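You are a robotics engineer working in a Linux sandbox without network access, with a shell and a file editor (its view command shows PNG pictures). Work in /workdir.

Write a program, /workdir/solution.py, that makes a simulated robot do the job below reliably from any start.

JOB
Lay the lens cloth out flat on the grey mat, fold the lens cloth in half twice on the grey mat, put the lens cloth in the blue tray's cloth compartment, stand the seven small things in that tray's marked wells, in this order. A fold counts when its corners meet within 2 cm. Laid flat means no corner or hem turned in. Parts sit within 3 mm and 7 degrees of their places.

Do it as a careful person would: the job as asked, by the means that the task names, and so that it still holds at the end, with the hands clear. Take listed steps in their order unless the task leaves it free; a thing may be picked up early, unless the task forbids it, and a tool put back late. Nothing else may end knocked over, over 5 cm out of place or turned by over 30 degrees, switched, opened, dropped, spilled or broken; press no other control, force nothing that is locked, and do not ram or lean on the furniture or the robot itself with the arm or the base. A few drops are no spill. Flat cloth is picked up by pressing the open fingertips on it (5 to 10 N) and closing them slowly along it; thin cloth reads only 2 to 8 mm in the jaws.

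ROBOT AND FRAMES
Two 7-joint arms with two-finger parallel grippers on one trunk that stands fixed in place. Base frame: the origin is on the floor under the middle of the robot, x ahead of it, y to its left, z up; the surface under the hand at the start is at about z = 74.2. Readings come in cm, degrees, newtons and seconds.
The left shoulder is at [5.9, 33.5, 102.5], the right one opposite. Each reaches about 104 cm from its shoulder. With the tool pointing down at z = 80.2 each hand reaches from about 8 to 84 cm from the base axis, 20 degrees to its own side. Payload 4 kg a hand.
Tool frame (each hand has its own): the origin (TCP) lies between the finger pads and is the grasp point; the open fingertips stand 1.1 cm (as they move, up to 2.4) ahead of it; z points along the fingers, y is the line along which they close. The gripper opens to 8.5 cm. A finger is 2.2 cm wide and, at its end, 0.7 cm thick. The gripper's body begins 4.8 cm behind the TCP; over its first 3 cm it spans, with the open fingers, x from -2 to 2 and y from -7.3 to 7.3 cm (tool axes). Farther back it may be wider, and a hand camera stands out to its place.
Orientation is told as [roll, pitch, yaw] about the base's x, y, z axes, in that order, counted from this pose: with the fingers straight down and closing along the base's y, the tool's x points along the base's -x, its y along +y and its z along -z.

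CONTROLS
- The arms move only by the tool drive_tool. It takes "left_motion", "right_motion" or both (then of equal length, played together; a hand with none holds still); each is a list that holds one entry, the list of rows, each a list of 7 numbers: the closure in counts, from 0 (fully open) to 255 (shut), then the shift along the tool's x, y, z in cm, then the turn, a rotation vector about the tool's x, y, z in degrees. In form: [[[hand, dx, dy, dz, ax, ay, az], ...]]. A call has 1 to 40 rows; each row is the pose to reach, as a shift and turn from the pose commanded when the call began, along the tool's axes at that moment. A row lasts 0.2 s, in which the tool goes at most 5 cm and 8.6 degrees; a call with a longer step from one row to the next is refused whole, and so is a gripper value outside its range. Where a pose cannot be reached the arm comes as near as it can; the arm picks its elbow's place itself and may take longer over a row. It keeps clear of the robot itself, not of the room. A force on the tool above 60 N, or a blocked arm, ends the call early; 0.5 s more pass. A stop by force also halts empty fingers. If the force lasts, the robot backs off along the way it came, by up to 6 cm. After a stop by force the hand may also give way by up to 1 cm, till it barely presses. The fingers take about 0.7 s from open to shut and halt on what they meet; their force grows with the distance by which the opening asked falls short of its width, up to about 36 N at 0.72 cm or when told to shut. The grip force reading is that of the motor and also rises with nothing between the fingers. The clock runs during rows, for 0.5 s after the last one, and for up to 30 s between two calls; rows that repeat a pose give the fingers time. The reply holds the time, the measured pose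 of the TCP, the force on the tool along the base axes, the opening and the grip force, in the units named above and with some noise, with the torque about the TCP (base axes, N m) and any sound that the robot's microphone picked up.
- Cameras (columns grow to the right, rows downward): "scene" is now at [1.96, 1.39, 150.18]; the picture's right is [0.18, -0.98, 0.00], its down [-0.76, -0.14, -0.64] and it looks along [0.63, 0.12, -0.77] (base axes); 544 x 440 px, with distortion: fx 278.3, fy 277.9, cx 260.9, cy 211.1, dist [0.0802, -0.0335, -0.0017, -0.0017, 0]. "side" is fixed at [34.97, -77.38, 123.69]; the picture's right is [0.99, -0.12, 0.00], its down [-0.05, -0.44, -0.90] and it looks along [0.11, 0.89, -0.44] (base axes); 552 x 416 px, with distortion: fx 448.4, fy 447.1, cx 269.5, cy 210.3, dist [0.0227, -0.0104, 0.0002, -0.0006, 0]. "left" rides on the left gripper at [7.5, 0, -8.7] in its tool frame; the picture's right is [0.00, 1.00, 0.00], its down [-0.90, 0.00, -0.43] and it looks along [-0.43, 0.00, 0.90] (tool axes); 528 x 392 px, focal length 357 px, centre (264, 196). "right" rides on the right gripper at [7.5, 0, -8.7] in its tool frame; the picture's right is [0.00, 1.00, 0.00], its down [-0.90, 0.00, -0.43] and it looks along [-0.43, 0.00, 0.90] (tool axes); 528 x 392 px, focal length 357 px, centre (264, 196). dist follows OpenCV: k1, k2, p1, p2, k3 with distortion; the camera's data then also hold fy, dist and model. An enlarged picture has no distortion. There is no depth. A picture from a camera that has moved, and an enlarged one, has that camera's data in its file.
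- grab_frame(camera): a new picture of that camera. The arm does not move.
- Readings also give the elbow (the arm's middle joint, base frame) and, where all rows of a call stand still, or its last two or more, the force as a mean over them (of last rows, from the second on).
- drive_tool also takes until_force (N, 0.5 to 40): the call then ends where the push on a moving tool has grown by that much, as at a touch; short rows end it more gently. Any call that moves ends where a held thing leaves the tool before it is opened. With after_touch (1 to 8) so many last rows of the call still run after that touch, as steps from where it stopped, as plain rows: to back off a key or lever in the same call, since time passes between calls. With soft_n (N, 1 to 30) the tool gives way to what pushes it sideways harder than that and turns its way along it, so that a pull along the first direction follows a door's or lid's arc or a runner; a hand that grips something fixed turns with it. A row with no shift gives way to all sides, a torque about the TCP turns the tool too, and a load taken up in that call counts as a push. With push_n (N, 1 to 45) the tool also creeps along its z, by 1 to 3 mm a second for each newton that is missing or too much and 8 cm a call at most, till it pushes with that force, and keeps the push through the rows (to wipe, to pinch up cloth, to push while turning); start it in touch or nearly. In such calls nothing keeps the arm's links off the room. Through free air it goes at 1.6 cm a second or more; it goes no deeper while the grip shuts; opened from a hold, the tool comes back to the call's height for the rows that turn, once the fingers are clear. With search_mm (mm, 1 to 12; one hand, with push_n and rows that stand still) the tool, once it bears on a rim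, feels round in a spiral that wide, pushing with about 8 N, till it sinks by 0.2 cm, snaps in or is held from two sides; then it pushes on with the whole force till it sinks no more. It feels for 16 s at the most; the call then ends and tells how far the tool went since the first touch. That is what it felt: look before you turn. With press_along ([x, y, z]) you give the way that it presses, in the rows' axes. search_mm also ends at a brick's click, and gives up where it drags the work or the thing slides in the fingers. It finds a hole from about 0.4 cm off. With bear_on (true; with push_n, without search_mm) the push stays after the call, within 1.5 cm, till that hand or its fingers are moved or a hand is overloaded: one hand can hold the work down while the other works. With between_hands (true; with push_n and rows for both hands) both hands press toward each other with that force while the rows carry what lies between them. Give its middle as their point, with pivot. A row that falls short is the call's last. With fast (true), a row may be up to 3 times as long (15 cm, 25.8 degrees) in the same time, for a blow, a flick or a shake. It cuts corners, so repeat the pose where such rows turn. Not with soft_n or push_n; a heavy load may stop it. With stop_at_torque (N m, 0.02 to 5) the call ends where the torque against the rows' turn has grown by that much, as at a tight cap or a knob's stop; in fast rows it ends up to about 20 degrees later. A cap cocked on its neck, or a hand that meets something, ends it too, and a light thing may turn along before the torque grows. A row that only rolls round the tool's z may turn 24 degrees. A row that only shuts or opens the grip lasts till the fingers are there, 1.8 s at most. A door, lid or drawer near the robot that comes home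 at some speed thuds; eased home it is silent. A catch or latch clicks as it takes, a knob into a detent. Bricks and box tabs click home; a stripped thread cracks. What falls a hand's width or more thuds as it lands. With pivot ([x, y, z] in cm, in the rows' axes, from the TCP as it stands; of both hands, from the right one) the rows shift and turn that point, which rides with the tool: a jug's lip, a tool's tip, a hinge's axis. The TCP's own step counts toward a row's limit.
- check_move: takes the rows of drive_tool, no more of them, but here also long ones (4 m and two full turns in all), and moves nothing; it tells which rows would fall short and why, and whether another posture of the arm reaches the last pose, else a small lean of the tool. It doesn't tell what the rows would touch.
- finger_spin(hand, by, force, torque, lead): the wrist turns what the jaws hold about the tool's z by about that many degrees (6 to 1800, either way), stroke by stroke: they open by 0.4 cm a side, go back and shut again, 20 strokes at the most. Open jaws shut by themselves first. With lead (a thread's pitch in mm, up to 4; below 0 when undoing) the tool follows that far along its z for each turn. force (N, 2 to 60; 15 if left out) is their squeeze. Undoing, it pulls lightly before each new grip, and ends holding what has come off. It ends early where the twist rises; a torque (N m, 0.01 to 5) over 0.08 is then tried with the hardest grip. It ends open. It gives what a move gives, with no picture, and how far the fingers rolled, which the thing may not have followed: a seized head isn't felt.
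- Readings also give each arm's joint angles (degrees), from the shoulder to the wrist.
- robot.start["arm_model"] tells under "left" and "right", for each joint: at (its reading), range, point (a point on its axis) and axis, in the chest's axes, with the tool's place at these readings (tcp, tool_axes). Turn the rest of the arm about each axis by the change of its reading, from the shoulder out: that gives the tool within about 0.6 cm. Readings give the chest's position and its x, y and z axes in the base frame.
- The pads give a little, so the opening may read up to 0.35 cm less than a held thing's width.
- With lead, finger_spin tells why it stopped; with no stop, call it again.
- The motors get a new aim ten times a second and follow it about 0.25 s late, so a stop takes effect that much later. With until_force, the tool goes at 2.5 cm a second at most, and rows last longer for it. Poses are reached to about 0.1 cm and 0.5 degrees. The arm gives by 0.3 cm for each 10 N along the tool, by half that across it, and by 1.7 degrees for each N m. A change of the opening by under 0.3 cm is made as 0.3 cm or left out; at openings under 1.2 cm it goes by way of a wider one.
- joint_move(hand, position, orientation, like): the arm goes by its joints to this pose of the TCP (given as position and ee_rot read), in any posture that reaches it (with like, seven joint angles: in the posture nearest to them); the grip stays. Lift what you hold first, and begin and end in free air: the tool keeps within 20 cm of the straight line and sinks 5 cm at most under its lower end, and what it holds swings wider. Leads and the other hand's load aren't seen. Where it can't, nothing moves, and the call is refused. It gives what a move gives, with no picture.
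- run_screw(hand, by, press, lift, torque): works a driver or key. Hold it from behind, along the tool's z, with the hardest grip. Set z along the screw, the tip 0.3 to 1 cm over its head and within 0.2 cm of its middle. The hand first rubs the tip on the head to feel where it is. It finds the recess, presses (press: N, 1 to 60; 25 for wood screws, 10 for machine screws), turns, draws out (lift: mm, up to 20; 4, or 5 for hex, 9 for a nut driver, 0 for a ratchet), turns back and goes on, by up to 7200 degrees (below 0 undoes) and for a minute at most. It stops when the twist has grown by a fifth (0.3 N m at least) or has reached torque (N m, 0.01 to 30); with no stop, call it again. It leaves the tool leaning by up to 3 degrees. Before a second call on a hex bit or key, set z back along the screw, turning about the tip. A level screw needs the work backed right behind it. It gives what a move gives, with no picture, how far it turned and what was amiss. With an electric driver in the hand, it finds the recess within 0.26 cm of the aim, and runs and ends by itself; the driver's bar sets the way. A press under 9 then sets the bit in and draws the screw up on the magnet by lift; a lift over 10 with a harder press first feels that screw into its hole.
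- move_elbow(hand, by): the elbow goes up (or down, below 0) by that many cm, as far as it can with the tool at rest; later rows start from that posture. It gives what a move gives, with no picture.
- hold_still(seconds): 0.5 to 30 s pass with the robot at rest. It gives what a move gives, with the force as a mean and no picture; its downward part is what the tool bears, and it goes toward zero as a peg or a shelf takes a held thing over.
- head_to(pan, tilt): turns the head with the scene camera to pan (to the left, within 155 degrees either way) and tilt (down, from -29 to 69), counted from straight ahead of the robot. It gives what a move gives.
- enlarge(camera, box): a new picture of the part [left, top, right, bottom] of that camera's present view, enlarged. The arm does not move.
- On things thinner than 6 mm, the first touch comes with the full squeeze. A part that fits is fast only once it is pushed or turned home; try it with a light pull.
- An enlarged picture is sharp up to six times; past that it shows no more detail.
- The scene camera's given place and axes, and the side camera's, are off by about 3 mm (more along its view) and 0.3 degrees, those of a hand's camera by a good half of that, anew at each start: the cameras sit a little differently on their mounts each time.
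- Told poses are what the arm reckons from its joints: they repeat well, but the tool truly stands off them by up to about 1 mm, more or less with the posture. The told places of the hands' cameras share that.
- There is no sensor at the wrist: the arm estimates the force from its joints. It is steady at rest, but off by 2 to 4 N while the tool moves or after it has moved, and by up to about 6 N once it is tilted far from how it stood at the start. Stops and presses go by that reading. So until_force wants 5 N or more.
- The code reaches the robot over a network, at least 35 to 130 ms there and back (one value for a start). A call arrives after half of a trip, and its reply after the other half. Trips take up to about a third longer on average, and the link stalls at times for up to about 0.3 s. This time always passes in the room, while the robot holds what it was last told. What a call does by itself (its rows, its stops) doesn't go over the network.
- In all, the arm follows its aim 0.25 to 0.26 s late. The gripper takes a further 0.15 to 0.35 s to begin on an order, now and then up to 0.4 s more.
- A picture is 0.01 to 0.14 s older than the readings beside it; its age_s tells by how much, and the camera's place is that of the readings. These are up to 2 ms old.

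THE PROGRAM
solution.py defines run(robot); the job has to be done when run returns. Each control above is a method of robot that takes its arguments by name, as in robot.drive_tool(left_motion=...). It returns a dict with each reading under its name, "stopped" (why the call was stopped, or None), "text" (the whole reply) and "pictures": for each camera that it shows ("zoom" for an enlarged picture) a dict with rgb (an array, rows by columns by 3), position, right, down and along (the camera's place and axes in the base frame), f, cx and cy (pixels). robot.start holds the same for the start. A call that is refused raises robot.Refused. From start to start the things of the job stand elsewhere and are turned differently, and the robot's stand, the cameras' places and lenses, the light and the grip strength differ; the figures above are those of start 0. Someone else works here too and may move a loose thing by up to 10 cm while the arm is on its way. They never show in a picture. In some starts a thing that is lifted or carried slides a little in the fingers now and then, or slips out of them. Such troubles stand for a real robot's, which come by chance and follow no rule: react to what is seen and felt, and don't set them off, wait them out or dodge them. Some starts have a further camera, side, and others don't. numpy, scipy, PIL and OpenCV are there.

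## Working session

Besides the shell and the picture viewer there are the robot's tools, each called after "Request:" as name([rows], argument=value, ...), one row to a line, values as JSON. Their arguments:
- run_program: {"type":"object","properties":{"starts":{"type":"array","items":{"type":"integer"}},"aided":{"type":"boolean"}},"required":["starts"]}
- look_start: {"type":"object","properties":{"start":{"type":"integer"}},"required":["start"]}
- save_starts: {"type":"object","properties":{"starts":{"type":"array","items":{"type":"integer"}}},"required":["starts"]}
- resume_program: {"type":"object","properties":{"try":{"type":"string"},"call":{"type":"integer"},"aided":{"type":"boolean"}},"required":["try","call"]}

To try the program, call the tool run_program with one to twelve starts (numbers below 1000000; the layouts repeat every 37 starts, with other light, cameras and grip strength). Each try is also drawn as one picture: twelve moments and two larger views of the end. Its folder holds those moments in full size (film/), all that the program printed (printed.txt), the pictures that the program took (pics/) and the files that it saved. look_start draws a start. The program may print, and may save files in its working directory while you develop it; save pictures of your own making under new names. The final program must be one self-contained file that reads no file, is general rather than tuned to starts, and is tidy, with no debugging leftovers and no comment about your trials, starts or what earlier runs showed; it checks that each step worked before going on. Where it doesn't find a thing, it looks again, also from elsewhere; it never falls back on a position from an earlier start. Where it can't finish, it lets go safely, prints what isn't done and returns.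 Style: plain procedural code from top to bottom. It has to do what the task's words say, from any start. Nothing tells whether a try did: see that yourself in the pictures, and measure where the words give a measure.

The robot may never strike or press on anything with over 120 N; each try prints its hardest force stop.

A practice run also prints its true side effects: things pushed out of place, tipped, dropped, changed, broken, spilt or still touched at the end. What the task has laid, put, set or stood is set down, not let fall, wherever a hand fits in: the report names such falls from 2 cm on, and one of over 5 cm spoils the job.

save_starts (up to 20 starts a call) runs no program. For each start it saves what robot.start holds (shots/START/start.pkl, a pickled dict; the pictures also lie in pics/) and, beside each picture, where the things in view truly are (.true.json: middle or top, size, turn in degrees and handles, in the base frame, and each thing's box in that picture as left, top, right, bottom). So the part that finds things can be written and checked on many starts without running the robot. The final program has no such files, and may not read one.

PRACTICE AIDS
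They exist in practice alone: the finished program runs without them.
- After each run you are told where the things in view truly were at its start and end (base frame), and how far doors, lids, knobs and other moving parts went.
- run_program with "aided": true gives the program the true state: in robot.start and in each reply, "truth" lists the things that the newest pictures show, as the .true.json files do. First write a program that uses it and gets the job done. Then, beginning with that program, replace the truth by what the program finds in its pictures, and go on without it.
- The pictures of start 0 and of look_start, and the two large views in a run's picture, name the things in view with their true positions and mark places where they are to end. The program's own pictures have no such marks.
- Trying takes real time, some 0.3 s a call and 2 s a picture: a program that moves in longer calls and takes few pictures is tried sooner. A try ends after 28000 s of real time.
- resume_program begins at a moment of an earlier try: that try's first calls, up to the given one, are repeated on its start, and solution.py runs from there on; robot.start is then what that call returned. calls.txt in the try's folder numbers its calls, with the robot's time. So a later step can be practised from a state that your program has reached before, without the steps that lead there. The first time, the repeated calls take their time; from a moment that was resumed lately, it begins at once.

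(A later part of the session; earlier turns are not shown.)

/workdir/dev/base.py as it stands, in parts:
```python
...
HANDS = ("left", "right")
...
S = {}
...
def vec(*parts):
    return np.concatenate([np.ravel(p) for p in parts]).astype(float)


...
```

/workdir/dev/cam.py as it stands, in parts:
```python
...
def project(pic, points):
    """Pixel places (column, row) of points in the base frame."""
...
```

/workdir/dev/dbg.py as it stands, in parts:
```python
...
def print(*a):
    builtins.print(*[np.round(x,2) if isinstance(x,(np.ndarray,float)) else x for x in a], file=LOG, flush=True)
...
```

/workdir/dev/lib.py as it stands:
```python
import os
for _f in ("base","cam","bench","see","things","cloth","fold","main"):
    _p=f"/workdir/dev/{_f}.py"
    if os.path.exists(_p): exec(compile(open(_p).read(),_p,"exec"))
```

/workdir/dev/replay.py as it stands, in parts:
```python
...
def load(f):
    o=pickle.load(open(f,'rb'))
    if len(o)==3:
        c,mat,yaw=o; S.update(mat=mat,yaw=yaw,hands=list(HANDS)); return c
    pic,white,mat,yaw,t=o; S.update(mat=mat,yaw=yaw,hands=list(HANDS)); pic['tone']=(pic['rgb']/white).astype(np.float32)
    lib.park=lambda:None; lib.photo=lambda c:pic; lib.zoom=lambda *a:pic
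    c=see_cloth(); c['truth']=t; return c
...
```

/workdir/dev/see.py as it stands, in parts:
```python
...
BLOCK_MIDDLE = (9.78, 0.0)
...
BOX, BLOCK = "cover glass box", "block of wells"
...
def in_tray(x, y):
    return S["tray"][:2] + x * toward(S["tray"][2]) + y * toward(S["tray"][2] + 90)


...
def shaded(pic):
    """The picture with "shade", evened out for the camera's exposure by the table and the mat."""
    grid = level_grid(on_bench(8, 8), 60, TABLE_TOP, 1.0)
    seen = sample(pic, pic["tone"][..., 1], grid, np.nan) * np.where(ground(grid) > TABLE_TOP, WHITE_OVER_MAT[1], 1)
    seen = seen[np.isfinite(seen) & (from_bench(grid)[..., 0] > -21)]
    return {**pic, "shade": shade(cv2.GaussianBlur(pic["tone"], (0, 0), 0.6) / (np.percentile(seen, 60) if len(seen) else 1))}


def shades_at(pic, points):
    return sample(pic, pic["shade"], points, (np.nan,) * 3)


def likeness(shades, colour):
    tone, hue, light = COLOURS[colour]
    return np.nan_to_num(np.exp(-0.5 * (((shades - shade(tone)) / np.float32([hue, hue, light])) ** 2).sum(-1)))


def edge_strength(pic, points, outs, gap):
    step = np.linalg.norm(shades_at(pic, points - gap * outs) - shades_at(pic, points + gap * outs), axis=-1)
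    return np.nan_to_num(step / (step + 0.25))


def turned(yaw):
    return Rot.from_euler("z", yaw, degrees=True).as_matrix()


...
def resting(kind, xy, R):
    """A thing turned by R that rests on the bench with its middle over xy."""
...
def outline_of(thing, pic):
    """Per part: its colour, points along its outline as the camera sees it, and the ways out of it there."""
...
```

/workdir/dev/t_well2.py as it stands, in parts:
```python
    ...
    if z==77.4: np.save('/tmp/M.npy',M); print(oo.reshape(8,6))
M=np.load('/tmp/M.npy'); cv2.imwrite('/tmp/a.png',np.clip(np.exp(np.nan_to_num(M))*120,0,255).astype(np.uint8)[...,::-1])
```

Request:
run_program(starts=[0,6,13,16,21,35,44,47,52,60,68,71], aided=true)

```text
start 0: the program ran to its end; ended at 752 s after 379 calls; force stops 0; side effects: none; picture: runs/042_start0/film.png
truly, at the start (base frame, cm): lens cloth middle [63.8, 38.0, 76.0], its own corners [[57.3, 46.6, 74.1], [63.3, 41.2, 74.1], [70.9, 26.2, 74.2], [58.8, 32.6, 74.1]], 21% lying open; grey mat top [51.5, 9.5, 74.2], turned -90.0 degrees; blue tray's cloth compartment top [44.8, -22.5, 74.4], turned -90.0 degrees; air blower middle [45.8, 51.6, 79.2], turned 19.0 degrees; lens fluid bottle middle [48.0, 37.0, 78.6], turned 124.0 degrees; swab tube middle [37.9, 32.6, 78.5], turned -2.0 degrees; pen torch middle [35.8, 38.6, 78.1], turned -118.0 degrees; lens brush middle [45.4, 31.4, 78.4], turned -97.0 degrees; cover glass box middle [40.7, 44.9, 76.5], turned 140.0 degrees; cover glass box middle [37.7, 51.7, 76.5], turned 155.0 degrees; lens care tray middle [50.0, -22.5, 75.7], turned -90.0 degrees
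truly, at the end (base frame, cm): lens cloth middle [63.8, 38.0, 76.0], its own corners [[57.3, 46.6, 74.1], [63.3, 41.2, 74.1], [70.9, 26.2, 74.2], [58.8, 32.6, 74.1]], 21% lying open; grey mat top [51.5, 9.5, 74.2], turned -90.0 degrees; blue tray's cloth compartment top [44.8, -22.5, 74.4], turned -90.0 degrees; air blower middle [46.3, 52.2, 79.2], turned 21.0 degrees; lens fluid bottle middle [48.0, 37.0, 78.6], turned 124.0 degrees; swab tube middle [37.9, 32.6, 78.5], turned -2.0 degrees; pen torch middle [35.8, 38.6, 78.1], turned -118.0 degrees; lens brush middle [45.4, 31.4, 78.4], turned -97.0 degrees; cover glass box middle [57.0, -15.7, 77.3], turned 90.0 degrees; cover glass box middle [57.0, -21.5, 77.3], turned 89.0 degrees; lens care tray middle [50.0, -22.5, 75.7], turned -90.0 degrees

start 6: the program ran to its end; ended at 899 s after 396 calls; force stops 0; side effects: none; picture: runs/042_start6/film.png
truly, at the start (base frame, cm): lens cloth middle [71.9, 15.4, 75.6], its own corners [[66.6, 22.5, 74.1], [73.5, 17.1, 74.1], [80.7, 5.2, 74.1], [70.6, 16.3, 76.9]], 20% lying open; grey mat top [61.5, -15.5, 74.2], turned -90.0 degrees; blue tray's cloth compartment top [54.8, -47.5, 74.4], turned -90.0 degrees; air blower middle [48.5, 37.4, 79.2], turned -154.0 degrees; lens fluid bottle middle [53.5, 20.0, 78.6], turned 158.0 degrees; swab tube middle [53.9, 11.9, 78.5], turned 113.0 degrees; pen torch middle [44.6, 8.8, 78.1], turned -119.0 degrees; lens brush middle [58.0, 10.6, 78.4], turned -112.0 degrees; cover glass box middle [46.9, 17.4, 76.5], turned 51.0 degrees; cover glass box middle [59.4, 29.1, 76.5], turned -157.0 degrees; lens care tray middle [60.0, -47.5, 75.7], turned -90.0 degrees
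truly, at the end (base frame, cm): lens cloth middle [71.9, 15.4, 75.6], its own corners [[66.6, 22.5, 74.1], [73.5, 17.1, 74.1], [80.7, 5.2, 74.1], [70.6, 16.3, 76.9]], 20% lying open; grey mat top [61.5, -15.5, 74.2], turned -90.0 degrees; blue tray's cloth compartment top [54.8, -47.5, 74.4], turned -90.0 degrees; air blower middle [48.5, 37.4, 79.2], turned -154.0 degrees; lens fluid bottle middle [53.5, 20.0, 78.6], turned 158.0 degrees; swab tube middle [53.9, 11.9, 78.5], turned 113.0 degrees; pen torch middle [43.1, 11.7, 74.9], turned -152.0 degrees; lens brush middle [58.0, 10.6, 78.4], turned -112.0 degrees; cover glass box middle [53.3, -4.5, 76.4], turned -59.0 degrees; cover glass box middle [61.8, -54.6, 75.3], turned -178.0 degrees; lens care tray middle [60.0, -47.5, 75.7], turned -90.0 degrees

start 13: the program ran to its end; ended at 733 s after 415 calls; force stops 0; side effects: none; picture: runs/042_start13/film.png
truly, at the start (base frame, cm): lens cloth middle [54.5, 2.5, 75.7], its own corners [[54.9, 10.6, 74.1], [57.7, 1.9, 75.3], [55.9, -11.0, 74.3], [59.7, -3.8, 74.1]], 21% lying open; grey mat top [51.5, -25.5, 74.2], turned -90.0 degrees; blue tray's cloth compartment top [44.8, -57.5, 74.4], turned -90.0 degrees; air blower middle [49.5, 12.9, 79.2], turned 113.0 degrees; lens fluid bottle middle [34.7, 18.4, 78.6], turned 114.0 degrees; swab tube middle [41.1, 7.6, 78.5], turned 12.0 degrees; pen torch middle [41.5, 3.3, 78.1], turned -108.0 degrees; lens brush middle [49.7, -2.0, 78.4], turned -58.0 degrees; cover glass box middle [33.9, -2.2, 76.5], turned -66.0 degrees; cover glass box middle [41.9, 22.0, 76.5], turned 45.0 degrees; lens care tray middle [50.0, -57.5, 75.7], turned -90.0 degrees
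truly, at the end (base frame, cm): lens cloth middle [54.5, 2.5, 75.7], its own corners [[54.9, 10.6, 74.1], [57.7, 1.9, 75.3], [55.9, -11.0, 74.3], [59.7, -3.8, 74.1]], 21% lying open; grey mat top [51.5, -25.5, 74.2], turned -90.0 degrees; blue tray's cloth compartment top [44.8, -57.5, 74.4], turned -90.0 degrees; air blower middle [49.5, 12.9, 79.2], turned 113.0 degrees; lens fluid bottle middle [34.7, 18.4, 78.6], turned 114.0 degrees; swab tube middle [41.1, 7.6, 78.5], turned 12.0 degrees; pen torch middle [41.5, 3.3, 78.1], turned -108.0 degrees; lens brush middle [49.7, -2.0, 78.4], turned -58.0 degrees; cover glass box middle [57.0, -50.7, 77.3], turned 90.0 degrees; cover glass box middle [41.9, 22.0, 76.5], turned 45.0 degrees; lens care tray middle [50.0, -57.5, 75.7], turned -90.0 degrees

start 16: the program ran to its end; ended at 894 s after 495 calls; force stops 0; side effects: none; picture: runs/042_start16/film.png
truly, at the start (base frame, cm): lens cloth middle [51.0, 35.7, 76.0], its own corners [[49.6, 45.0, 74.1], [53.1, 37.7, 74.1], [55.9, 21.9, 74.3], [46.9, 39.2, 76.9]], 20% lying open; grey mat top [41.5, 4.5, 74.2], turned -90.0 degrees; blue tray's cloth compartment top [34.8, -27.5, 74.4], turned -90.0 degrees; air blower middle [48.4, 51.1, 79.2], turned 44.0 degrees; lens fluid bottle middle [29.2, 53.0, 78.6], turned 93.0 degrees; swab tube middle [24.3, 27.1, 78.5], turned -132.0 degrees; pen torch middle [26.0, 33.2, 78.1], turned -105.0 degrees; lens brush middle [35.5, 29.7, 78.4], turned -60.0 degrees; cover glass box middle [30.4, 38.9, 76.5], turned 121.0 degrees; cover glass box middle [39.3, 31.5, 76.5], turned -83.0 degrees; bench bin middle [80.0, 61.0, 78.2], turned -93.0 degrees; lens care tray middle [40.0,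 -27.5, 75.7], turned -90.0 degrees
truly, at the end (base frame, cm): lens cloth middle [51.0, 35.7, 76.0], its own corners [[49.6, 45.0, 74.1], [53.1, 37.7, 74.1], [55.9, 21.9, 74.3], [46.9, 39.2, 76.9]], 20% lying open; grey mat top [41.5, 4.5, 74.2], turned -90.0 degrees; blue tray's cloth compartment top [34.8, -27.5, 74.4], turned -90.0 degrees; air blower middle [48.4, 51.1, 79.2], turned 44.0 degrees; lens fluid bottle middle [29.2, 53.0, 78.6], turned 93.0 degrees; swab tube middle [24.3, 27.1, 78.5], turned -132.0 degrees; pen torch middle [26.0, 33.2, 78.1], turned -105.0 degrees; lens brush middle [35.5, 29.7, 78.4], turned -60.0 degrees; cover glass box middle [44.5, 1.3, 76.7], turned 0.0 degrees; cover glass box middle [39.3, 31.5, 76.5], turned -83.0 degrees; lens care tray middle [40.0, -27.5, 75.7], turned -90.0 degrees

start 21: the program ran to its end; ended at 798 s after 381 calls; force stops 0; side effects: none; picture: runs/042_start21/film.png
truly, at the start (base frame, cm): lens cloth middle [57.5, 40.1, 76.1], its own corners [[55.2, 48.6, 74.1], [58.1, 39.6, 74.1], [63.0, 27.4, 74.3], [54.3, 38.7, 75.8]], 20% lying open; grey mat top [46.5, 9.5, 74.2], turned -90.0 degrees; blue tray's cloth compartment top [39.8, -22.5, 74.4], turned -90.0 degrees; air blower middle [43.9, 50.8, 79.2], turned -101.0 degrees; lens fluid bottle middle [36.6, 44.8, 78.6], turned 74.0 degrees; swab tube middle [40.3, 33.2, 78.5], turned 78.0 degrees; pen torch middle [30.9, 36.6, 78.1], turned -81.0 degrees; lens brush middle [31.0, 33.0, 78.4], turned -66.0 degrees; cover glass box middle [40.1, 38.5, 76.5], turned 157.0 degrees; cover glass box middle [36.2, 61.1, 76.5], turned 124.0 degrees; lens care tray middle [45.0, -22.5, 75.7], turned -90.0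 degrees
truly, at the end (base frame, cm): lens cloth middle [57.5, 40.1, 76.1], its own corners [[55.2, 48.6, 74.1], [58.1, 39.6, 74.1], [63.0, 27.4, 74.3], [54.3, 38.7, 75.8]], 20% lying open; grey mat top [46.5, 9.5, 74.2], turned -90.0 degrees; blue tray's cloth compartment top [39.3, -23.3, 74.4], turned -90.0 degrees; air blower middle [44.2, 50.9, 79.2], turned -102.0 degrees; lens fluid bottle middle [36.6, 44.8, 78.6], turned 74.0 degrees; swab tube middle [40.3, 33.2, 78.5], turned 78.0 degrees; pen torch middle [30.9, 36.6, 78.1], turned -81.0 degrees; lens brush middle [31.0, 33.0, 78.4], turned -66.0 degrees; cover glass box middle [51.4, -22.5, 77.3], turned 90.0 degrees; cover glass box middle [51.5, -16.6, 77.3], turned -90.0 degrees; lens care tray middle [44.5, -23.3, 75.7], turned -90.0 degrees

start 35: the program ran to its end; ended at 867 s after 393 calls; force stops 0; side effects: none; picture: runs/042_start35/film.png
truly, at the start (base frame, cm): lens cloth middle [51.5, 15.9, 75.9], its own corners [[49.9, 26.7, 74.1], [52.5, 18.3, 74.0], [56.1, 2.8, 74.3], [45.5, 14.5, 74.1]], 21% lying open; grey mat top [41.5, -10.5, 74.2], turned -90.0 degrees; blue tray's cloth compartment top [34.8, -42.5, 74.4], turned -90.0 degrees; air blower middle [32.3, 25.9, 79.2], turned -112.0 degrees; lens fluid bottle middle [39.8, 17.2, 78.6], turned 77.0 degrees; swab tube middle [31.3, 19.5, 78.5], turned -105.0 degrees; pen torch middle [26.6, 18.6, 78.1], turned -117.0 degrees; lens brush middle [25.1, 14.8, 78.4], turned -95.0 degrees; cover glass box middle [30.7, 40.7, 76.5], turned -107.0 degrees; cover glass box middle [37.9, 38.7, 76.5], turned 25.0 degrees; bench bin middle [80.0, 46.0, 78.2], turned -93.0 degrees; lens care tray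 middle [40.0, -42.5, 75.7], turned -90.0 degrees
truly, at the end (base frame, cm): lens cloth middle [51.5, 15.9, 75.9], its own corners [[49.9, 26.7, 74.1], [52.5, 18.3, 74.0], [56.1, 2.8, 74.3], [45.5, 14.5, 74.1]], 21% lying open; grey mat top [41.5, -10.5, 74.2], turned -90.0 degrees; blue tray's cloth compartment top [34.8, -42.5, 74.4], turned -90.0 degrees; air blower middle [32.2, 26.1, 79.2], turned -113.0 degrees; lens fluid bottle middle [39.8, 17.2, 78.6], turned 77.0 degrees; swab tube middle [31.3, 19.5, 78.5], turned -105.0 degrees; pen torch middle [26.6, 18.6, 78.1], turned -117.0 degrees; lens brush middle [25.1, 14.8, 78.4], turned -95.0 degrees; cover glass box middle [47.1, -35.7, 77.3], turned -90.0 degrees; cover glass box middle [47.0, -41.4, 77.3], turned 89.0 degrees; lens care tray middle [40.0, -42.5, 75.7], turned -90.0 degrees

start 44: the program ran to its end; ended at 699 s after 370 calls; force stops 0; side effects: none; picture: runs/042_start44/film.png
truly, at the start (base frame, cm): lens cloth middle [65.7, 24.0, 76.2], its own corners [[64.5, 32.8, 74.1], [69.0, 26.8, 74.1], [72.4, 12.1, 74.1], [63.7, 27.9, 78.8]], 21% lying open; grey mat top [56.5, -10.5, 74.2], turned -90.0 degrees; blue tray's cloth compartment top [49.8, -42.5, 74.4], turned -90.0 degrees; air blower middle [53.8, 32.8, 79.2], turned -156.0 degrees; lens fluid bottle middle [54.1, 41.6, 78.6], turned -14.0 degrees; swab tube middle [48.7, 18.0, 78.5], turned 109.0 degrees; pen torch middle [40.8, 12.5, 78.1], turned -115.0 degrees; lens brush middle [45.1, 11.8, 78.4], turned -71.0 degrees; cover glass box middle [54.5, 18.3, 76.5], turned 27.0 degrees; cover glass box middle [40.6, 21.4, 76.5], turned 101.0 degrees
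truly, at the end (base frame, cm): lens cloth middle [65.7, 24.0, 76.2], its own corners [[64.5, 32.8, 74.1], [69.0, 26.8, 74.1], [72.4, 12.1, 74.1], [63.7, 27.9, 78.8]], 21% lying open; grey mat top [56.5, -10.5, 74.2], turned -90.0 degrees; blue tray's cloth compartment top [49.8, -42.5, 74.4], turned -90.0 degrees; air blower middle [53.9, 33.0, 79.2], turned -154.0 degrees; lens fluid bottle middle [54.1, 41.6, 78.6], turned -14.0 degrees; swab tube middle [48.7, 18.0, 78.5], turned 109.0 degrees; pen torch middle [40.8, 12.5, 78.1], turned -115.0 degrees; lens brush middle [45.1, 11.8, 78.4], turned -71.0 degrees; cover glass box middle [61.9, -41.5, 77.3], turned 90.0 degrees; cover glass box middle [62.1, -35.7, 77.3], turned -90.0 degrees; lens care tray middle [55.0, -42.5, 75.7], turned -90.0 degrees

start 47: the program ran to its end; ended at 901 s after 454 calls; force stops 0; side effects: none; picture: runs/042_start47/film.png
truly, at the start (base frame, cm): lens cloth middle [68.9, 27.2, 76.0], its own corners [[66.9, 34.8, 74.1], [71.5, 27.8, 74.1], [76.1, 16.6, 74.1], [65.8, 24.8, 76.1]], 18% lying open; grey mat top [56.5, -5.5, 74.2], turned -90.0 degrees; blue tray's cloth compartment top [49.8, -37.5, 74.4], turned -90.0 degrees; air blower middle [39.9, 34.9, 79.2], turned 151.0 degrees; lens fluid bottle middle [47.6, 40.2, 78.6], turned 99.0 degrees; swab tube middle [53.3, 39.2, 78.5], turned -136.0 degrees; pen torch middle [40.6, 19.0, 78.1], turned -119.0 degrees; lens brush middle [54.9, 20.6, 78.4], turned -54.0 degrees; cover glass box middle [40.2, 24.5, 76.5], turned 96.0 degrees; cover glass box middle [48.4, 31.2, 76.5], turned 109.0 degrees
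truly, at the end (base frame, cm): lens cloth middle [68.9, 27.2, 76.0], its own corners [[66.9, 34.8, 74.1], [71.5, 27.8, 74.1], [76.1, 16.6, 74.1], [65.8, 24.8, 76.1]], 18% lying open; grey mat top [56.5, -5.5, 74.2], turned -90.0 degrees; blue tray's cloth compartment top [49.8, -37.5, 74.4], turned -90.0 degrees; air blower middle [39.9, 34.9, 79.2], turned 153.0 degrees; lens fluid bottle middle [47.6, 40.2, 78.6], turned 99.0 degrees; swab tube middle [53.3, 39.2, 78.5], turned -136.0 degrees; pen torch middle [40.6, 19.0, 78.1], turned -119.0 degrees; lens brush middle [54.9, 20.6, 78.4], turned -54.0 degrees; cover glass box middle [40.2, 24.5, 76.5], turned 96.0 degrees; cover glass box middle [62.0, -36.5, 77.3], turned -90.0 degrees; lens care tray middle [55.0, -37.5, 75.7], turned -90.0 degrees

start 52: the program ran to its end; ended at 728 s after 357 calls; force stops 0; side effects: none; picture: runs/042_start52/film.png
truly, at the start (base frame, cm): lens cloth middle [63.9, 35.3, 76.1], its own corners [[61.2, 45.4, 74.1], [63.4, 36.3, 74.1], [67.4, 22.4, 74.3], [60.7, 32.5, 75.5]], 19% lying open; grey mat top [51.5, 4.5, 74.2], turned -90.0 degrees; blue tray's cloth compartment top [44.8, -27.5, 74.4], turned -90.0 degrees; air blower middle [39.4, 35.0, 79.2], turned -58.0 degrees; lens fluid bottle middle [40.0, 50.5, 78.6], turned 107.0 degrees; swab tube middle [49.1, 53.1, 78.5], turned -72.0 degrees; pen torch middle [46.1, 35.2, 78.1], turned -96.0 degrees; lens brush middle [45.5, 29.1, 78.4], turned -76.0 degrees; cover glass box middle [43.0, 41.5, 76.5], turned 19.0 degrees; cover glass box middle [52.4, 58.3, 76.5], turned 8.0 degrees
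truly, at the end (base frame, cm): lens cloth middle [63.9, 35.3, 76.1], its own corners [[61.2, 45.4, 74.1], [63.4, 36.3, 74.1], [67.4, 22.4, 74.3], [60.7, 32.5, 75.5]], 19% lying open; grey mat top [51.5, 4.5, 74.2], turned -90.0 degrees; blue tray's cloth compartment top [44.8, -27.5, 74.4], turned -90.0 degrees; air blower middle [39.9, 35.5, 79.2], turned -59.0 degrees; lens fluid bottle middle [40.0, 50.5, 78.6], turned 107.0 degrees; swab tube middle [49.1, 53.1, 78.5], turned -72.0 degrees; pen torch middle [46.1, 35.2, 78.1], turned -96.0 degrees; lens brush middle [45.5, 29.1, 78.4], turned -76.0 degrees; cover glass box middle [57.0, -20.7, 77.3], turned 90.0 degrees; cover glass box middle [57.0, -26.6, 77.3], turned -90.0 degrees; lens care tray middle [50.0, -27.5, 75.7], turned -90.0 degrees

start 60: the program ran to its end; ended at 980 s after 449 calls; force stops 0; side effects: none; picture: runs/042_start60/film.png
truly, at the start (base frame, cm): lens cloth middle [59.7, 35.6, 76.4], its own corners [[53.7, 43.4, 74.1], [59.2, 36.0, 74.1], [67.1, 24.9, 74.1], [55.7, 33.8, 74.1]], 18% lying open; grey mat top [46.5, 4.5, 74.2], turned -90.0 degrees; blue tray's cloth compartment top [39.8, -27.5, 74.4], turned -90.0 degrees; air blower middle [43.5, 40.1, 79.2], turned -72.0 degrees; lens fluid bottle middle [41.7, 30.6, 78.6], turned -109.0 degrees; swab tube middle [36.0, 41.8, 78.5], turned 100.0 degrees; pen torch middle [28.2, 32.4, 78.1], turned -92.0 degrees; lens brush middle [30.2, 27.8, 78.4], turned -114.0 degrees; cover glass box middle [29.8, 47.8, 76.5], turned 65.0 degrees; cover glass box middle [33.6, 33.6, 76.5], turned -5.0 degrees; lens care tray middle [45.0, -27.5, 75.7], turned -90.0 degrees
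truly, at the end (base frame, cm): lens cloth middle [59.7, 35.6, 76.4], its own corners [[53.7, 43.4, 74.1], [59.2, 36.0, 74.1], [67.1, 24.9, 74.1], [55.7, 33.8, 74.1]], 18% lying open; grey mat top [46.5, 4.5, 74.2], turned -90.0 degrees; blue tray's cloth compartment top [39.8, -27.5, 74.4], turned -90.0 degrees; air blower middle [43.5, 40.1, 79.2], turned -72.0 degrees; lens fluid bottle middle [41.7, 30.6, 78.6], turned -109.0 degrees; swab tube middle [36.0, 41.8, 78.5], turned 100.0 degrees; pen torch middle [28.2, 32.4, 78.1], turned -92.0 degrees; lens brush middle [30.2, 27.8, 78.4], turned -114.0 degrees; cover glass box middle [43.6, -1.3, 76.4], turned 95.0 degrees; cover glass box middle [33.6, 33.6, 76.5], turned -5.0 degrees; lens care tray middle [45.0, -27.5, 75.7], turned -90.0 degrees

start 68: the program ran to its end; ended at 844 s after 451 calls; force stops 0; side effects: none; picture: runs/042_start68/film.png
truly, at the start (base frame, cm): lens cloth middle [48.3, 29.6, 75.8], its own corners [[47.8, 40.2, 74.1], [50.2, 30.6, 74.0], [54.2, 17.3, 74.1], [47.0, 33.7, 78.3]], 21% lying open; grey mat top [41.5, -5.5, 74.2], turned -90.0 degrees; blue tray's cloth compartment top [34.8, -37.5, 74.4], turned -90.0 degrees; air blower middle [34.3, 36.3, 79.2], turned -93.0 degrees; lens fluid bottle middle [36.5, 18.1, 78.6], turned 144.0 degrees; swab tube middle [29.0, 34.7, 78.5], turned -178.0 degrees; pen torch middle [24.3, 21.3, 78.1], turned -97.0 degrees; lens brush middle [29.9, 19.4, 78.4], turned -106.0 degrees; cover glass box middle [26.1, 27.4, 76.5], turned -41.0 degrees; cover glass box middle [39.5, 30.2, 76.5], turned -79.0 degrees; bench bin middle [80.0, 51.0, 78.2], turned -93.0 degrees; lens care tray middle [40.0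, -37.5, 75.7], turned -90.0 degrees
truly, at the end (base frame, cm): lens cloth middle [48.3, 29.6, 75.8], its own corners [[47.8, 40.2, 74.1], [50.2, 30.6, 74.0], [54.2, 17.3, 74.1], [47.0, 33.7, 78.3]], 21% lying open; grey mat top [41.5, -5.5, 74.2], turned -90.0 degrees; blue tray's cloth compartment top [34.8, -37.5, 74.4], turned -90.0 degrees; air blower middle [34.3, 36.3, 79.2], turned -93.0 degrees; lens fluid bottle middle [36.5, 18.1, 78.6], turned 144.0 degrees; swab tube middle [29.0, 34.7, 78.5], turned -178.0 degrees; pen torch middle [24.3, 21.3, 78.1], turned -97.0 degrees; lens brush middle [29.9, 19.4, 78.4], turned -106.0 degrees; cover glass box middle [44.5, 0.5, 76.7], turned 180.0 degrees; cover glass box middle [39.5, 30.2, 76.5], turned -79.0 degrees; lens care tray middle [40.0, -37.5, 75.7], turned -90.0 degrees

start 71: the program ran to its end; ended at 728 s after 379 calls; force stops 0; side effects: none; picture: runs/042_start71/film.png
truly, at the start (base frame, cm): lens cloth middle [58.1, 27.5, 75.7], its own corners [[52.4, 35.5, 74.1], [60.2, 30.0, 74.0], [65.6, 15.2, 74.3], [54.4, 29.3, 77.5]], 20% lying open; grey mat top [51.5, -0.5, 74.2], turned -90.0 degrees; blue tray's cloth compartment top [44.8, -32.5, 74.4], turned -90.0 degrees; air blower middle [43.7, 32.8, 79.2], turned 134.0 degrees; lens fluid bottle middle [36.1, 29.6, 78.6], turned 63.0 degrees; swab tube middle [48.1, 22.1, 78.5], turned -127.0 degrees; pen torch middle [37.5, 22.7, 78.1], turned -97.0 degrees; lens brush middle [42.1, 22.4, 78.4], turned -55.0 degrees; cover glass box middle [55.6, 52.7, 76.5], turned -173.0 degrees; cover glass box middle [40.4, 48.9, 76.5], turned 150.0 degrees; lens care tray middle [50.0, -32.5, 75.7], turned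 -90.0 degrees; bench bin middle [90.0, 56.0, 78.2], turned -93.0 degrees
truly, at the end (base frame, cm): lens cloth middle [58.1, 27.5, 75.7], its own corners [[52.4, 35.5, 74.1], [60.2, 30.0, 74.0], [65.6, 15.2, 74.3], [54.4, 29.3, 77.5]], 20% lying open; grey mat top [51.5, -0.5, 74.2], turned -90.0 degrees; blue tray's cloth compartment top [44.8, -32.5, 74.4], turned -90.0 degrees; air blower middle [43.8, 32.7, 79.2], turned 133.0 degrees; lens fluid bottle middle [36.1, 29.6, 78.6], turned 63.0 degrees; swab tube middle [48.1, 22.1, 78.5], turned -127.0 degrees; pen torch middle [37.5, 22.7, 78.1], turned -97.0 degrees; lens brush middle [42.1, 22.4, 78.4], turned -55.0 degrees; cover glass box middle [57.0, -31.5, 77.3], turned 90.0 degrees; cover glass box middle [56.9, -25.7, 77.3], turned 90.0 degrees; lens care tray middle [50.0, -32.5, 75.7], turned -90.0 degrees
```

```bash
cd /workdir; head -48 runs/042_start0/log.txt | cut -c1-200; echo; head -40 runs/042_start16/log.txt | cut -c1-200
```

```text
#30 t=65 rt=93 bench [51.58  9.54] -0.02 ['left', 'right']
   tray True [ 0.05 -0.12  0.  ] 0.39 T01
#40 t=75 rt=108 survey 7 of 7 ['cover gla up [-10.9  35.5] sc 0.38 fit 0.00 err [0.04 0.16] tilt 0 dyaw -2.0', 'cover gla up [-13.8  42.2] sc 0.31 fit 0.00 err [0.09 0.05] tilt 0 dyaw -5.0'] V02
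#48 t=90 rt=127 look left cover gla up [-10.8  35.5] sc 0.45 fit 0.40 err [0.1  0.11] tilt 0 dyaw 0.5 K03
   take True w 4.4 swing 31 pitch 0 cost 0
   lower dz -0.01 F [0.1, 0.8, 1.1] w 4.4
#57 t=114 rt=156 set left True
#65 t=135 rt=180 look right cover gla up [-5.9 -6. ] sc 0.37 fit 0.34 err [-0.02 -0.08] tilt 0 dyaw 0.5 K04
   take True w 1.81 swing -43 pitch 0 cost 0
   tray True [-0.05  0.05 -0.25] 0.26 T05
   inhand cover gla [-0.01 -0.08  3.39] tilt 0 w 1.81
   lower dz 0.62 F [1.6, -0.7, 1.6] w 1.81
#77 t=162 rt=215 PUT cover glass box True
#82 t=169 rt=230 survey 6 of 6 ['cover gla LYING [-14.   42.6] sc 0.38 fit 0.00 err [-0.11  0.44] tilt 0 dyaw 1.0'] V06
#90 t=185 rt=249 look left cover gla up [-13.8  42.2] sc 0.29 fit 0.30 err [0.09 0.07] tilt 0 dyaw -0.0 K07
   take True w 1.81 swing -56 pitch 0 cost 0
   lower dz 0.01 F [0.0, 0.3, 1.2] w 1.81
#99 t=212 rt=281 set left True
#107 t=235 rt=310 look right cover gla up [-6.  -5.9] sc 0.33 fit 0.28 err [-0.   -0.07] tilt 0 dyaw 1.0 K08
   take True w 1.81 swing 48 pitch 0 cost 0
   tray True [-0.07  0.06 -0.25] 0.2 T09
   inhand cover gla [-0.09 -0.07  3.14] tilt 0 w 1.81
   lower dz 0.37 F [0.0, -2.1, 1.8] w 1.81
#119 t=262 rt=348 PUT cover glass box True
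#124 t=269 rt=356 survey 5 of 5 ['air blowe up [-5.5 42.3] sc 0.48 fit 0.00 err [0.28 0.27] tilt 0'] V10
#132 t=283 rt=376 look left air blowe up [-5.7 42.1] sc 0.61 fit 0.60 err [0.06 0.06] tilt 0 K11
   take False w 4.75 swing -55 pitch 0 cost 0
#142 t=303 rt=403 survey 5 of 5 ['air blowe up [-5.5 42.4] sc 0.49 fit 0.00 err [0.2  0.22] tilt 0'] V12
#150 t=317 rt=423 look left air blowe up [-5.6 42.2] sc 0.57 fit 0.59 err [0.05 0.06] tilt 0 K13
   take False w 4.75 swing -55 pitch 0 cost 0
#180 t=366 rt=528 survey 5 of 5 ['air blowe up [-5.4 42.5] sc 0.45 fit 0.00 err [0.24 0.26] tilt 0'] V14
#188 t=384 rt=554 look left air blowe up [-5.6 42.3] sc 0.57 fit 0.59 err [0.04 0.08] tilt 0 K15
   take False w 4.64 swing -55 pitch 0 cost 0
#218 t=438 rt=694 survey 5 of 5 ['air blowe up [-5.5 42.6] sc 0.46 fit 0.00 err [0.1  0.25] tilt 0'] V16
#226 t=458 rt=720 look left air blowe up [-5.5 42.5] sc 0.62 fit 0.61 err [0.07 0.1 ] tilt 0 K17
   take False w 4.75 swing -55 pitch 0 cost 0
#256 t=508 rt=843 survey 5 of 5 ['air blowe up [-5.4 42.8] sc 0.46 fit 0.00 err [0.23 0.41] tilt 0'] V18
#264 t=527 rt=867 look left air blowe up [-5.5 42.5] sc 0.64 fit 0.60 err [0.11 0.12] tilt 0 K19
   take False w 4.67 swing -55 pitch 0 cost 0
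#294 t=578 rt=991 survey 5 of 5 ['air blowe up [-5.2 42.9] sc 0.46 fit 0.00 err [0.29 0.45] tilt 0'] V20
#302 t=594 rt=1014 look left air blowe up [-5.4 42.6] sc 0.66 fit 0.59 err [0.06 0.12] tilt 0 K21
   take False w 4.64 swing -55 pitch 0 cost 0
#332 t=647 rt=1171 survey 5 of 5 ['air blowe up [-5.2 43. ] sc 0.46 fit 0.00 err [0.22 0.39] tilt 0'] V22
#340 t=665 rt=1207 look left air blowe up [-5.3 42.7] sc 0.61 fit 0.59 err [0.08 0.11] tilt 0 K23
   take False w 4.64 swing -55 pitch 0 cost 0
#370 t=724 rt=1361 survey 5 of 5 ['air blowe up [-5.2 42.9] sc 0.46 fit 0.00 err [0.09 0.25] tilt 0'] V24
#378 t=744 rt=1389 look left air blowe up [-5.3 42.7] sc 0.62 fit 0.60 err [0.03 0.06] tilt 0 K25
#378 t=744 rt=1389 late

#30 t=65 rt=79 bench [41.45  4.37] 0.33 ['left', 'right']
   tray True [-0.27  0.13  0.37] 0.4 T01
#40 t=73 rt=96 survey 7 of 7 ['cover gla up [-10.9  34.4] sc 0.32 fit 0.00 err [-0.03 -0.19] tilt 0 dyaw 5.0', 'cover gla up [-2.1 26.9] sc 0.28 fit 0.00 err [-0.09 -0.24] tilt 0 dyaw -7.0'] V02
#48 t=90 rt=114 look left cover gla up [-11.   34.6] sc 0.41 fit 0.41 err [-0.12 -0.01] tilt 0 dyaw 1.5 K03
   take True w 4.45 swing 19 pitch 0 cost 0
   lower dz 0.03 F [1.4, 1.8, 1.9] w 4.39
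#57 t=112 rt=141 set left True
#65 t=133 rt=168 look right cover gla up [ 3. -3.] sc 0.41 fit 0.38 err [-0.    0.08] tilt 0 dyaw 0.5 K04
   take True w 1.79 swing -42 pitch 0 cost 0
   tray False [-0.27  0.13  0.37] 0.18 T05
   inhand cover gla [-0.05  0.04  3.11] tilt 1 w 1.79
   tray True [-0.28  0.15  0.25] 0.39 T06
   tray False [-0.28  0.15  0.25] 0.18 T07
   inhand cover gla [-0.02 -0.07  3.18] tilt 1 w 1.79
#79 t=158 rt=203 PUT cover glass box False
   lower dz -0.05 F [-0.7, 1.2, 2.4] w 1.79
#85 t=170 rt=217 set right True
#93 t=184 rt=233 look right cover gla up [ 2.9 -2.9] sc 0.39 fit 0.38 err [-0.03  0.08] tilt 0 dyaw -0.5 K08
   take True w 1.79 swing -42 pitch 0 cost 0
   tray False [-0.28  0.15  0.25] 0.18 T09
   inhand cover gla [-0.02 -0.05  3.23] tilt 0 w 1.79
   tray True [-0.21  0.11  0.37] 0.4 T10
   tray False [-0.21  0.11  0.37] 0.17 T11
   inhand cover gla [-0.04  0.04  3.16] tilt 0 w 1.79
#107 t=207 rt=267 PUT cover glass box False
   lower dz 0.03 F [0.3, -1.4, -0.8] w 1.79
#113 t=219 rt=284 set right True
#121 t=233 rt=302 look right cover gla up [ 3.  -2.9] sc 0.40 fit 0.38 err [-0.03  0.04] tilt 0 dyaw 0.0 K12
   take True w 1.79 swing -42 pitch 0 cost 0
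   tray False [-0.21  0.11  0.37] 0.17 T13
   inhand cover gla [0.11 0.05 3.26] tilt 1 w 1.79
   tray True [-0.22  0.11  0.37] 0.4 T14
   tray False [-0.22  0.11  0.37] 0.17 T15
   inhand cover gla [ 0.09 -0.    3.22] tilt 1 w 1.79
#135 t=256 rt=337 PUT cover glass box False
   lower dz 0.05 F [2.3, -0.6, 0.5] w 1.79
#141 t=268 rt=351 set right True
#149 t=282 rt=369 look right cover gla up [ 3.  -3.1] sc 0.38 fit 0.38 err [-0.03  0.02] tilt 0 dyaw 0.0 K16
   take True w 1.79 swing -42 pitch 0 cost 0
   tray False [-0.22  0.11  0.37] 0.17 T17
```

```bash
cd /workdir; cat > dev/rt.py <<'E'
import sys,pickle,time,glob; sys.path.insert(0,'/workdir/dev')
import lib
from lib import *
np.set_printoptions(precision=2,suppress=True,linewidth=200)
def loadv(f):
    vs,whites,mat,yaw,tray,T,extra=pickle.load(open(f,'rb')); S.update(mat=mat,yaw=yaw,tray=tray,loose=[],stowed=[],hands=list(HANDS))
    return [shaded({**p,'tone':(p['rgb']/w).astype(np.float32)}) for p,w in zip(vs,whites)],T,extra
def draw(th,pic,k=1):
    im=cv2.resize(pic['rgb'],None,fx=k,fy=k,interpolation=cv2.INTER_CUBIC)
    for col,pts,outs in outline_of(th,pic):
        L=likeness(shades_at(pic,(pts-0.25*outs)[None])[0],col)
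        for q,l in zip(project(pic,pts),L): cv2.circle(im,tuple(((q+0.5)*k).astype(int).tolist()),1,(255,int(255*l),0),-1)
    return im
def true_tray(T):
    t=[t for t in T if t['name']=='lens care tray'][0]; return vec(t['centre'][:2],t['yaw']+90)
E
cat > /tmp/t.py <<'E'
exec(open('/workdir/dev/rt.py').read())
ims=[]
for f in ('0/T05','0/T09','16/T05','68/T05','60/T05','6/T05'):
    vs,T,_=loadv(f'/workdir/runs/042_start{f}.pkl'); S['tray']=true_tray(T); b=resting(BLOCK,in_tray(*BLOCK_MIDDLE),turned(S['tray'][2]))
    ims.append(draw(b,vs[0]))
    print(f,[(c,np.nanmedian(shades_at(vs[0],(p-0.25*o)[None])[0],0),edge_strength(vs[0],p[None],o[None],0.2).mean().round(2)) for c,p,o in outline_of(b,vs[0])])
cv2.imwrite('/tmp/a.png',np.vstack([np.hstack(ims[:3]),np.hstack(ims[3:])])[...,::-1])
E
python3 /tmp/t.py; grep -h "drive_tool\|LYING" runs/042_*/log.txt | grep -v survey | cut -c1-190 | head -40; grep -h "take" runs/042_*/log.txt | awk '{print $2,int($4*5)/5}' | sort | uniq -c; grep -h "lower" runs/042_*/log.txt | awk '{print int($3*5)/5}' | sort -n | uniq -c
```

```text
0/T05 [('dark', array([-0.02,  0.04, -0.23], dtype=float32), np.float32(0.79)), ('dark', array([-0.02,  0.04, -0.2 ], dtype=float32), np.float32(0.6)), ('blue', array([-0.23,  0.44, -0.02], dtype=float32), np.float32(0.6))]
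0/T09 [('dark', array([-0.02,  0.04, -0.25], dtype=float32), np.float32(0.72)), ('dark', array([-0.02,  0.04, -0.24], dtype=float32), np.float32(0.43)), ('blue', array([-0.22,  0.42, -0.06], dtype=float32), np.float32(0.43))]
16/T05 [('dark', array([-0.02,  0.04, -0.28], dtype=float32), np.float32(0.76)), ('dark', array([-0.02,  0.04, -0.2 ], dtype=float32), np.float32(0.4)), ('blue', array([-0.21,  0.42, -0.17], dtype=float32), np.float32(0.4))]
68/T05 [('dark', array([-0.02,  0.04, -0.89], dtype=float32), np.float32(0.76)), ('dark', array([-0.03,  0.08, -0.85], dtype=float32), np.float32(0.58)), ('blue', array([-0.07,  0.2 , -0.8 ], dtype=float32), np.float32(0.58))]
60/T05 [('dark', array([-0.02,  0.04, -0.28], dtype=float32), np.float32(0.68)), ('dark', array([-0.07,  0.17, -0.3 ], dtype=float32), np.float32(0.68)), ('blue', array([-0.02,  0.07, -0.04], dtype=float32), np.float32(0.68))]
    #54 drive_tool  the right forearm leant on something, up to 12 N
    #72 drive_tool  the right forearm leant on something, up to 24 N
    #136 drive_tool  the right forearm leant on something, up to 20 N
    #154 drive_tool  the right forearm leant on something, up to 19 N
    #192 drive_tool  the right forearm leant on something, up to 24 N
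    #229 drive_tool  the right forearm leant on something, up to 6 N
    #230 drive_tool  the right forearm leant on something, up to 22 N
    #268 drive_tool  the right forearm leant on something, up to 16 N
    #306 drive_tool  the right forearm leant on something, up to 15 N
    #344 drive_tool  the right forearm leant on something, up to 18 N
    #382 drive_tool  the right forearm leant on something, up to 15 N
    #415 drive_tool  the right forearm leant on something, up to 16 N
    #76 drive_tool  the right tool went since the first touch: [-0.65, -0.85, 0.0]
#65 t=145 rt=181 look right cover gla LYING [-9.  12.2] sc 0.24 fit 0.23 err [-0.04  0.23] tilt 0 dyaw -0.5 K04
#119 t=266 rt=327 look right cover gla LYING [-9.3 12. ] sc 0.32 fit 0.25 err [0.1  0.04] tilt 90 dyaw 60.0 K09
#145 t=333 rt=408 look right cover gla LYING [-8.6 11.4] sc 0.34 fit 0.30 err [ 0.81 -0.55] tilt 90 dyaw 3.0 K10
#199 t=450 rt=563 look right cover gla LYING [-9.  11.8] sc 0.32 fit 0.26 err [ 0.04 -0.12] tilt 90 dyaw -36.5 K15
#225 t=515 rt=639 look right cover gla LYING [-8.6 11.4] sc 0.35 fit 0.32 err [-0.08  0.24] tilt 0 dyaw -0.0 K16
    #301 drive_tool stopped in row 9 (right hand): the held thing left the tool; the commanded pose is now the measured one heard: thud
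#369 t=822 rt=1236 look right cover gla LYING [-14.4  33.1] sc 0.32 fit 0.28 err [0.18 0.29] tilt 0 dyaw -1.0 K28
#93 t=190 rt=259 look right cover gla LYING [-2.6 -6.1] sc 0.33 fit 0.28 err [ 0.32 -0.02] tilt 0 dyaw -0.5 K08
#147 t=304 rt=405 look right cover gla LYING [-3.2 -6.1] sc 0.28 fit 0.27 err [ 0.08 -0.11] tilt 90 dyaw -3.0 K13
#173 t=366 rt=484 look right cover gla LYING [-1.7 -7.5] sc 0.33 fit 0.30 err [ 0.21 -0.27] tilt 180 dyaw -0.5 K14
#227 t=481 rt=643 look right cover gla LYING [-2.9 -6. ] sc 0.32 fit 0.26 err [ 0.02 -0.09] tilt 90 dyaw 82.5 K19
#253 t=543 rt=722 look right cover gla LYING [-2.5 -6.5] sc 0.37 fit 0.33 err [-0.24  0.21] tilt 0 dyaw 0.5 K20
#288 t=615 rt=827 look right cover gla LYING [-3.3 -5.6] sc 0.41 fit 0.33 err [ 0.11 -0.1 ] tilt 90 dyaw -11.0 K22
#314 t=678 rt=912 look right cover gla LYING [-3.8 -4.9] sc 0.31 fit 0.28 err [-0.11  0.19] tilt 180 dyaw 0.5 K23
#368 t=795 rt=1083 look right cover gla LYING [-2.9 -6.2] sc 0.31 fit 0.26 err [ 0.03 -0.16] tilt 90 dyaw 31.5 K28
#394 t=858 rt=1167 look right cover gla LYING [-2.1 -7.1] sc 0.36 fit 0.34 err [ 0.25 -0.26] tilt 0 dyaw 0.0 K29
#448 t=974 rt=1341 look right cover gla LYING [-3. -6.] sc 0.35 fit 0.26 err [ 0.07 -0.08] tilt 90 dyaw 85.5 K34
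     10 False 0.8
      1 False 1
     27 False 4.4
     14 False 4.6
     19 True 1.6
     85 True 1.8
      1 True 4.2
      5 True 4.4
      3 -0.2
     72 0
     11 0.2
     12 0.4
      3 0.6
      4 0.8
      2 1
      1 1.2
      1 2.8Traceback (most recent call last):
  File "/tmp/t.py", line 4, in <module>
    vs,T,_=loadv(f'/workdir/runs/042_start{f}.pkl'); S['tray']=true_tray(T); b=resting(BLOCK,in_tray(*BLOCK_MIDDLE),turned(S['tray'][2]))
           ~~~~~^^^^^^^^^^^^^^^^^^^^^^^^^^^^^^^^^^^
  File "<string>", line 6, in loadv
FileNotFoundError: [Errno 2] No such file or directory: '/workdir/runs/042_start6/T05.pkl'
```

View /tmp/a.png

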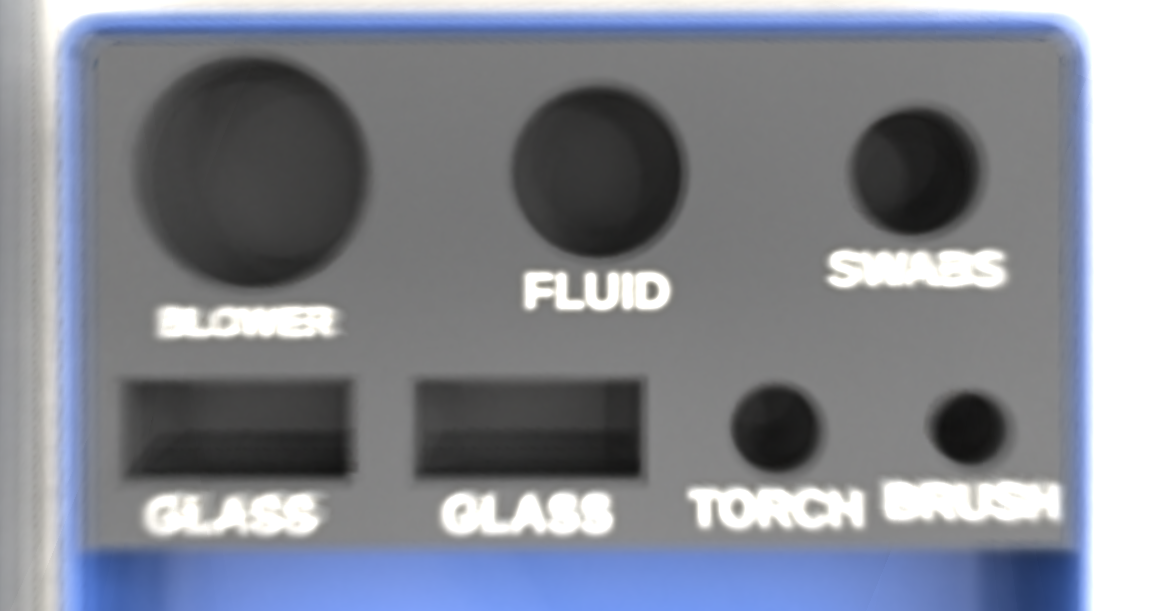

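```bash
cd /workdir; sed -i "s/'6\/T05'/'21\/T05'/" /tmp/t.py; python3 /tmp/t.py >/dev/null; grep -l "leant" runs/042_*/log.txt; grep -h -B3 -A3 "#72 drive\|#54 drive" runs/042_*/log.txt | cut -c1-170;  grep -h -B7 -A5 "since the first\|left the tool" runs/042_*/log.txt | cut -c1-170; grep -h -B1 "False w [01]" runs/042_*/log.txt | cut -c1-170 | head -12
```

```text
runs/042_start13/log.txt
#40 t=75 rt=109 survey 7 of 7 ['cover gla up [-9.8 47.5] sc 0.33 fit 0.00 err [-0.13  0.08] tilt 0 dyaw -3.0', 'cover gla up [-17.8  23.2] sc 0.28 fit 0.00 err [-0.23  0.
#48 t=89 rt=127 look right cover gla up [-9.6 47.5] sc 0.40 fit 0.34 err [0.05 0.14] tilt 0 dyaw 0.5 K03
   take False w 0.99 swing -11 pitch 0 cost 0
    #54 drive_tool  the right forearm leant on something, up to 12 N
#58 t=106 rt=149 survey 7 of 7 ['cover gla up [-9.8 47.5] sc 0.33 fit 0.00 err [-0.13  0.06] tilt 0 dyaw -3.0', 'cover gla up [-17.7  23.2] sc 0.29 fit 0.00 err [-0.13  0
#66 t=120 rt=166 look right cover gla up [-9.6 47.5] sc 0.42 fit 0.34 err [0.03 0.12] tilt 0 dyaw 0.5 K05
   take False w 0.99 swing -11 pitch 0 cost 0
    #72 drive_tool  the right forearm leant on something, up to 24 N
#96 t=166 rt=254 survey 7 of 7 ['cover gla up [-9.8 47.5] sc 0.33 fit 0.00 err [-0.13  0.06] tilt 0 dyaw -3.0', 'cover gla up [-17.7  23.2] sc 0.29 fit 0.00 err [-0.13  0
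#105 t=193 rt=284 look right cover gla up [-17.5  23.2] sc 0.30 fit 0.25 err [0.06 0.02] tilt 0 dyaw 1.5 K07
   take True w 1.79 swing 68 pitch 0 cost 1
   lower dz 0.03 F [-0.7, -0.1, 1.6] w 1.79
#57 t=123 rt=156 set left True
#65 t=147 rt=182 look right cover gla up [-0. -6.] sc 0.33 fit 0.25 err [-0.01  0.04] tilt 0 dyaw -0.5 K04
   take True w 1.79 swing 47 pitch 0 cost 0
   tray True [-0.14 -0.02 -0.25] 0.24 T05
   inhand cover gla [0.01 0.03 3.2 ] tilt 0 w 1.79
   lower dz 2.88 F [-0.9, -0.2, -0.6] w 1.79
    #76 drive_tool  the right tool went since the first touch: [-0.65, -0.85, 0.0]
#79 t=190 rt=239 PUT cover glass box True
#84 t=196 rt=252 survey 6 of 6 ['cover gla LYING [-6.4 29.4] sc 0.30 fit 0.00 err [0.15 0.47] tilt 0 dyaw -1.0'] V06
#92 t=212 rt=272 look left cover gla up [-6.4 28.9] sc 0.29 fit 0.29 err [ 0.12 -0.04] tilt 0 dyaw -0.0 K07
   take True w 4.4 swing 58 pitch 0 cost 0
   lower dz 0.42 F [1.0, -0.5, 1.6] w 4.4
--
#271 t=620 rt=780 set right True
#280 t=633 rt=825 survey 7 of 7 ['cover gla LYING [-8.8 12.2] sc 0.46 fit 0.00 err [0.28 0.27] tilt 90 dyaw -90.0', 'cover gla up [-14.8  33.1] sc 0.29 fit 0.00 err [-0.1
#288 t=658 rt=855 look right cover gla up [-8.8 12. ] sc 0.28 fit 0.26 err [0.24 0.03] tilt 90 dyaw -89.0 K22
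   take True w 1.81 swing -31 pitch 0 cost 0
   tray False [0.2  0.05 0.38] 0.16 T23
   inhand cover gla [-0.13 -0.05  3.97] tilt 91 w 1.81
   tray True [0.19 0.04 0.38] 0.36 T24
    #301 drive_tool stopped in row 9 (right hand): the held thing left the tool; the commanded pose is now the measured one heard: thud
#302 t=685 rt=899 PUT cover glass box False
#323 t=716 rt=990 survey 7 of 7 ['cover gla LYING [  3.4 -40.9] sc 0.48 fit 0.00 err [ 2.4  -2.17] tilt 108 dyaw -13.0', 'cover gla up [-14.8  33.1] sc 0.29 fit 0.00 err 
#331 t=736 rt=1015 look right cover gla up [  1.3 -39.4] sc 0.25 fit 0.21 err [ 0.26 -0.67] tilt 108 dyaw 34.0 K26
   take False w 1.0 swing -88 pitch 0 cost 3
#361 t=794 rt=1203 survey 6 of 7 ['cover gla up [-14.8  33.1] sc 0.28 fit 0.00 err [-0.12  0.35] tilt 0 dyaw -9.0'] V27
#48 t=89 rt=127 look right cover gla up [-9.6 47.5] sc 0.40 fit 0.34 err [0.05 0.14] tilt 0 dyaw 0.5 K03
   take False w 0.99 swing -11 pitch 0 cost 0
--
#66 t=120 rt=166 look right cover gla up [-9.6 47.5] sc 0.42 fit 0.34 err [0.03 0.12] tilt 0 dyaw 0.5 K05
   take False w 0.99 swing -11 pitch 0 cost 0
--
#130 t=240 rt=350 look right cover gla up [-9.6 47.5] sc 0.36 fit 0.35 err [0.03 0.13] tilt 0 dyaw 1.0 K10
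   take False w 0.99 swing -11 pitch 0 cost 0
--
#148 t=272 rt=394 look right cover gla up [-9.6 47.5] sc 0.42 fit 0.35 err [0.04 0.12] tilt 0 dyaw 1.0 K12
   take False w 0.99 swing -11 pitch 0 cost 0
--Traceback (most recent call last):
  File "/tmp/t.py", line 7, in <module>
    cv2.imwrite('/tmp/a.png',np.vstack([np.hstack(ims[:3]),np.hstack(ims[3:])])[...,::-1])
                                                           ~~~~~~~~~^^^^^^^^^
    return _nx.concatenate(arrs, 1, dtype=dtype, casting=casting)
           ~~~~~~~~~~~~~~~^^^^^^^^^^^^^^^^^^^^^^^^^^^^^^^^^^^^^^^
ValueError: all the input array dimensions except for the concatenation axis must match exactly, but along dimension 0, the array at index 0 has size 442 and the array at index 1 has size 392
```

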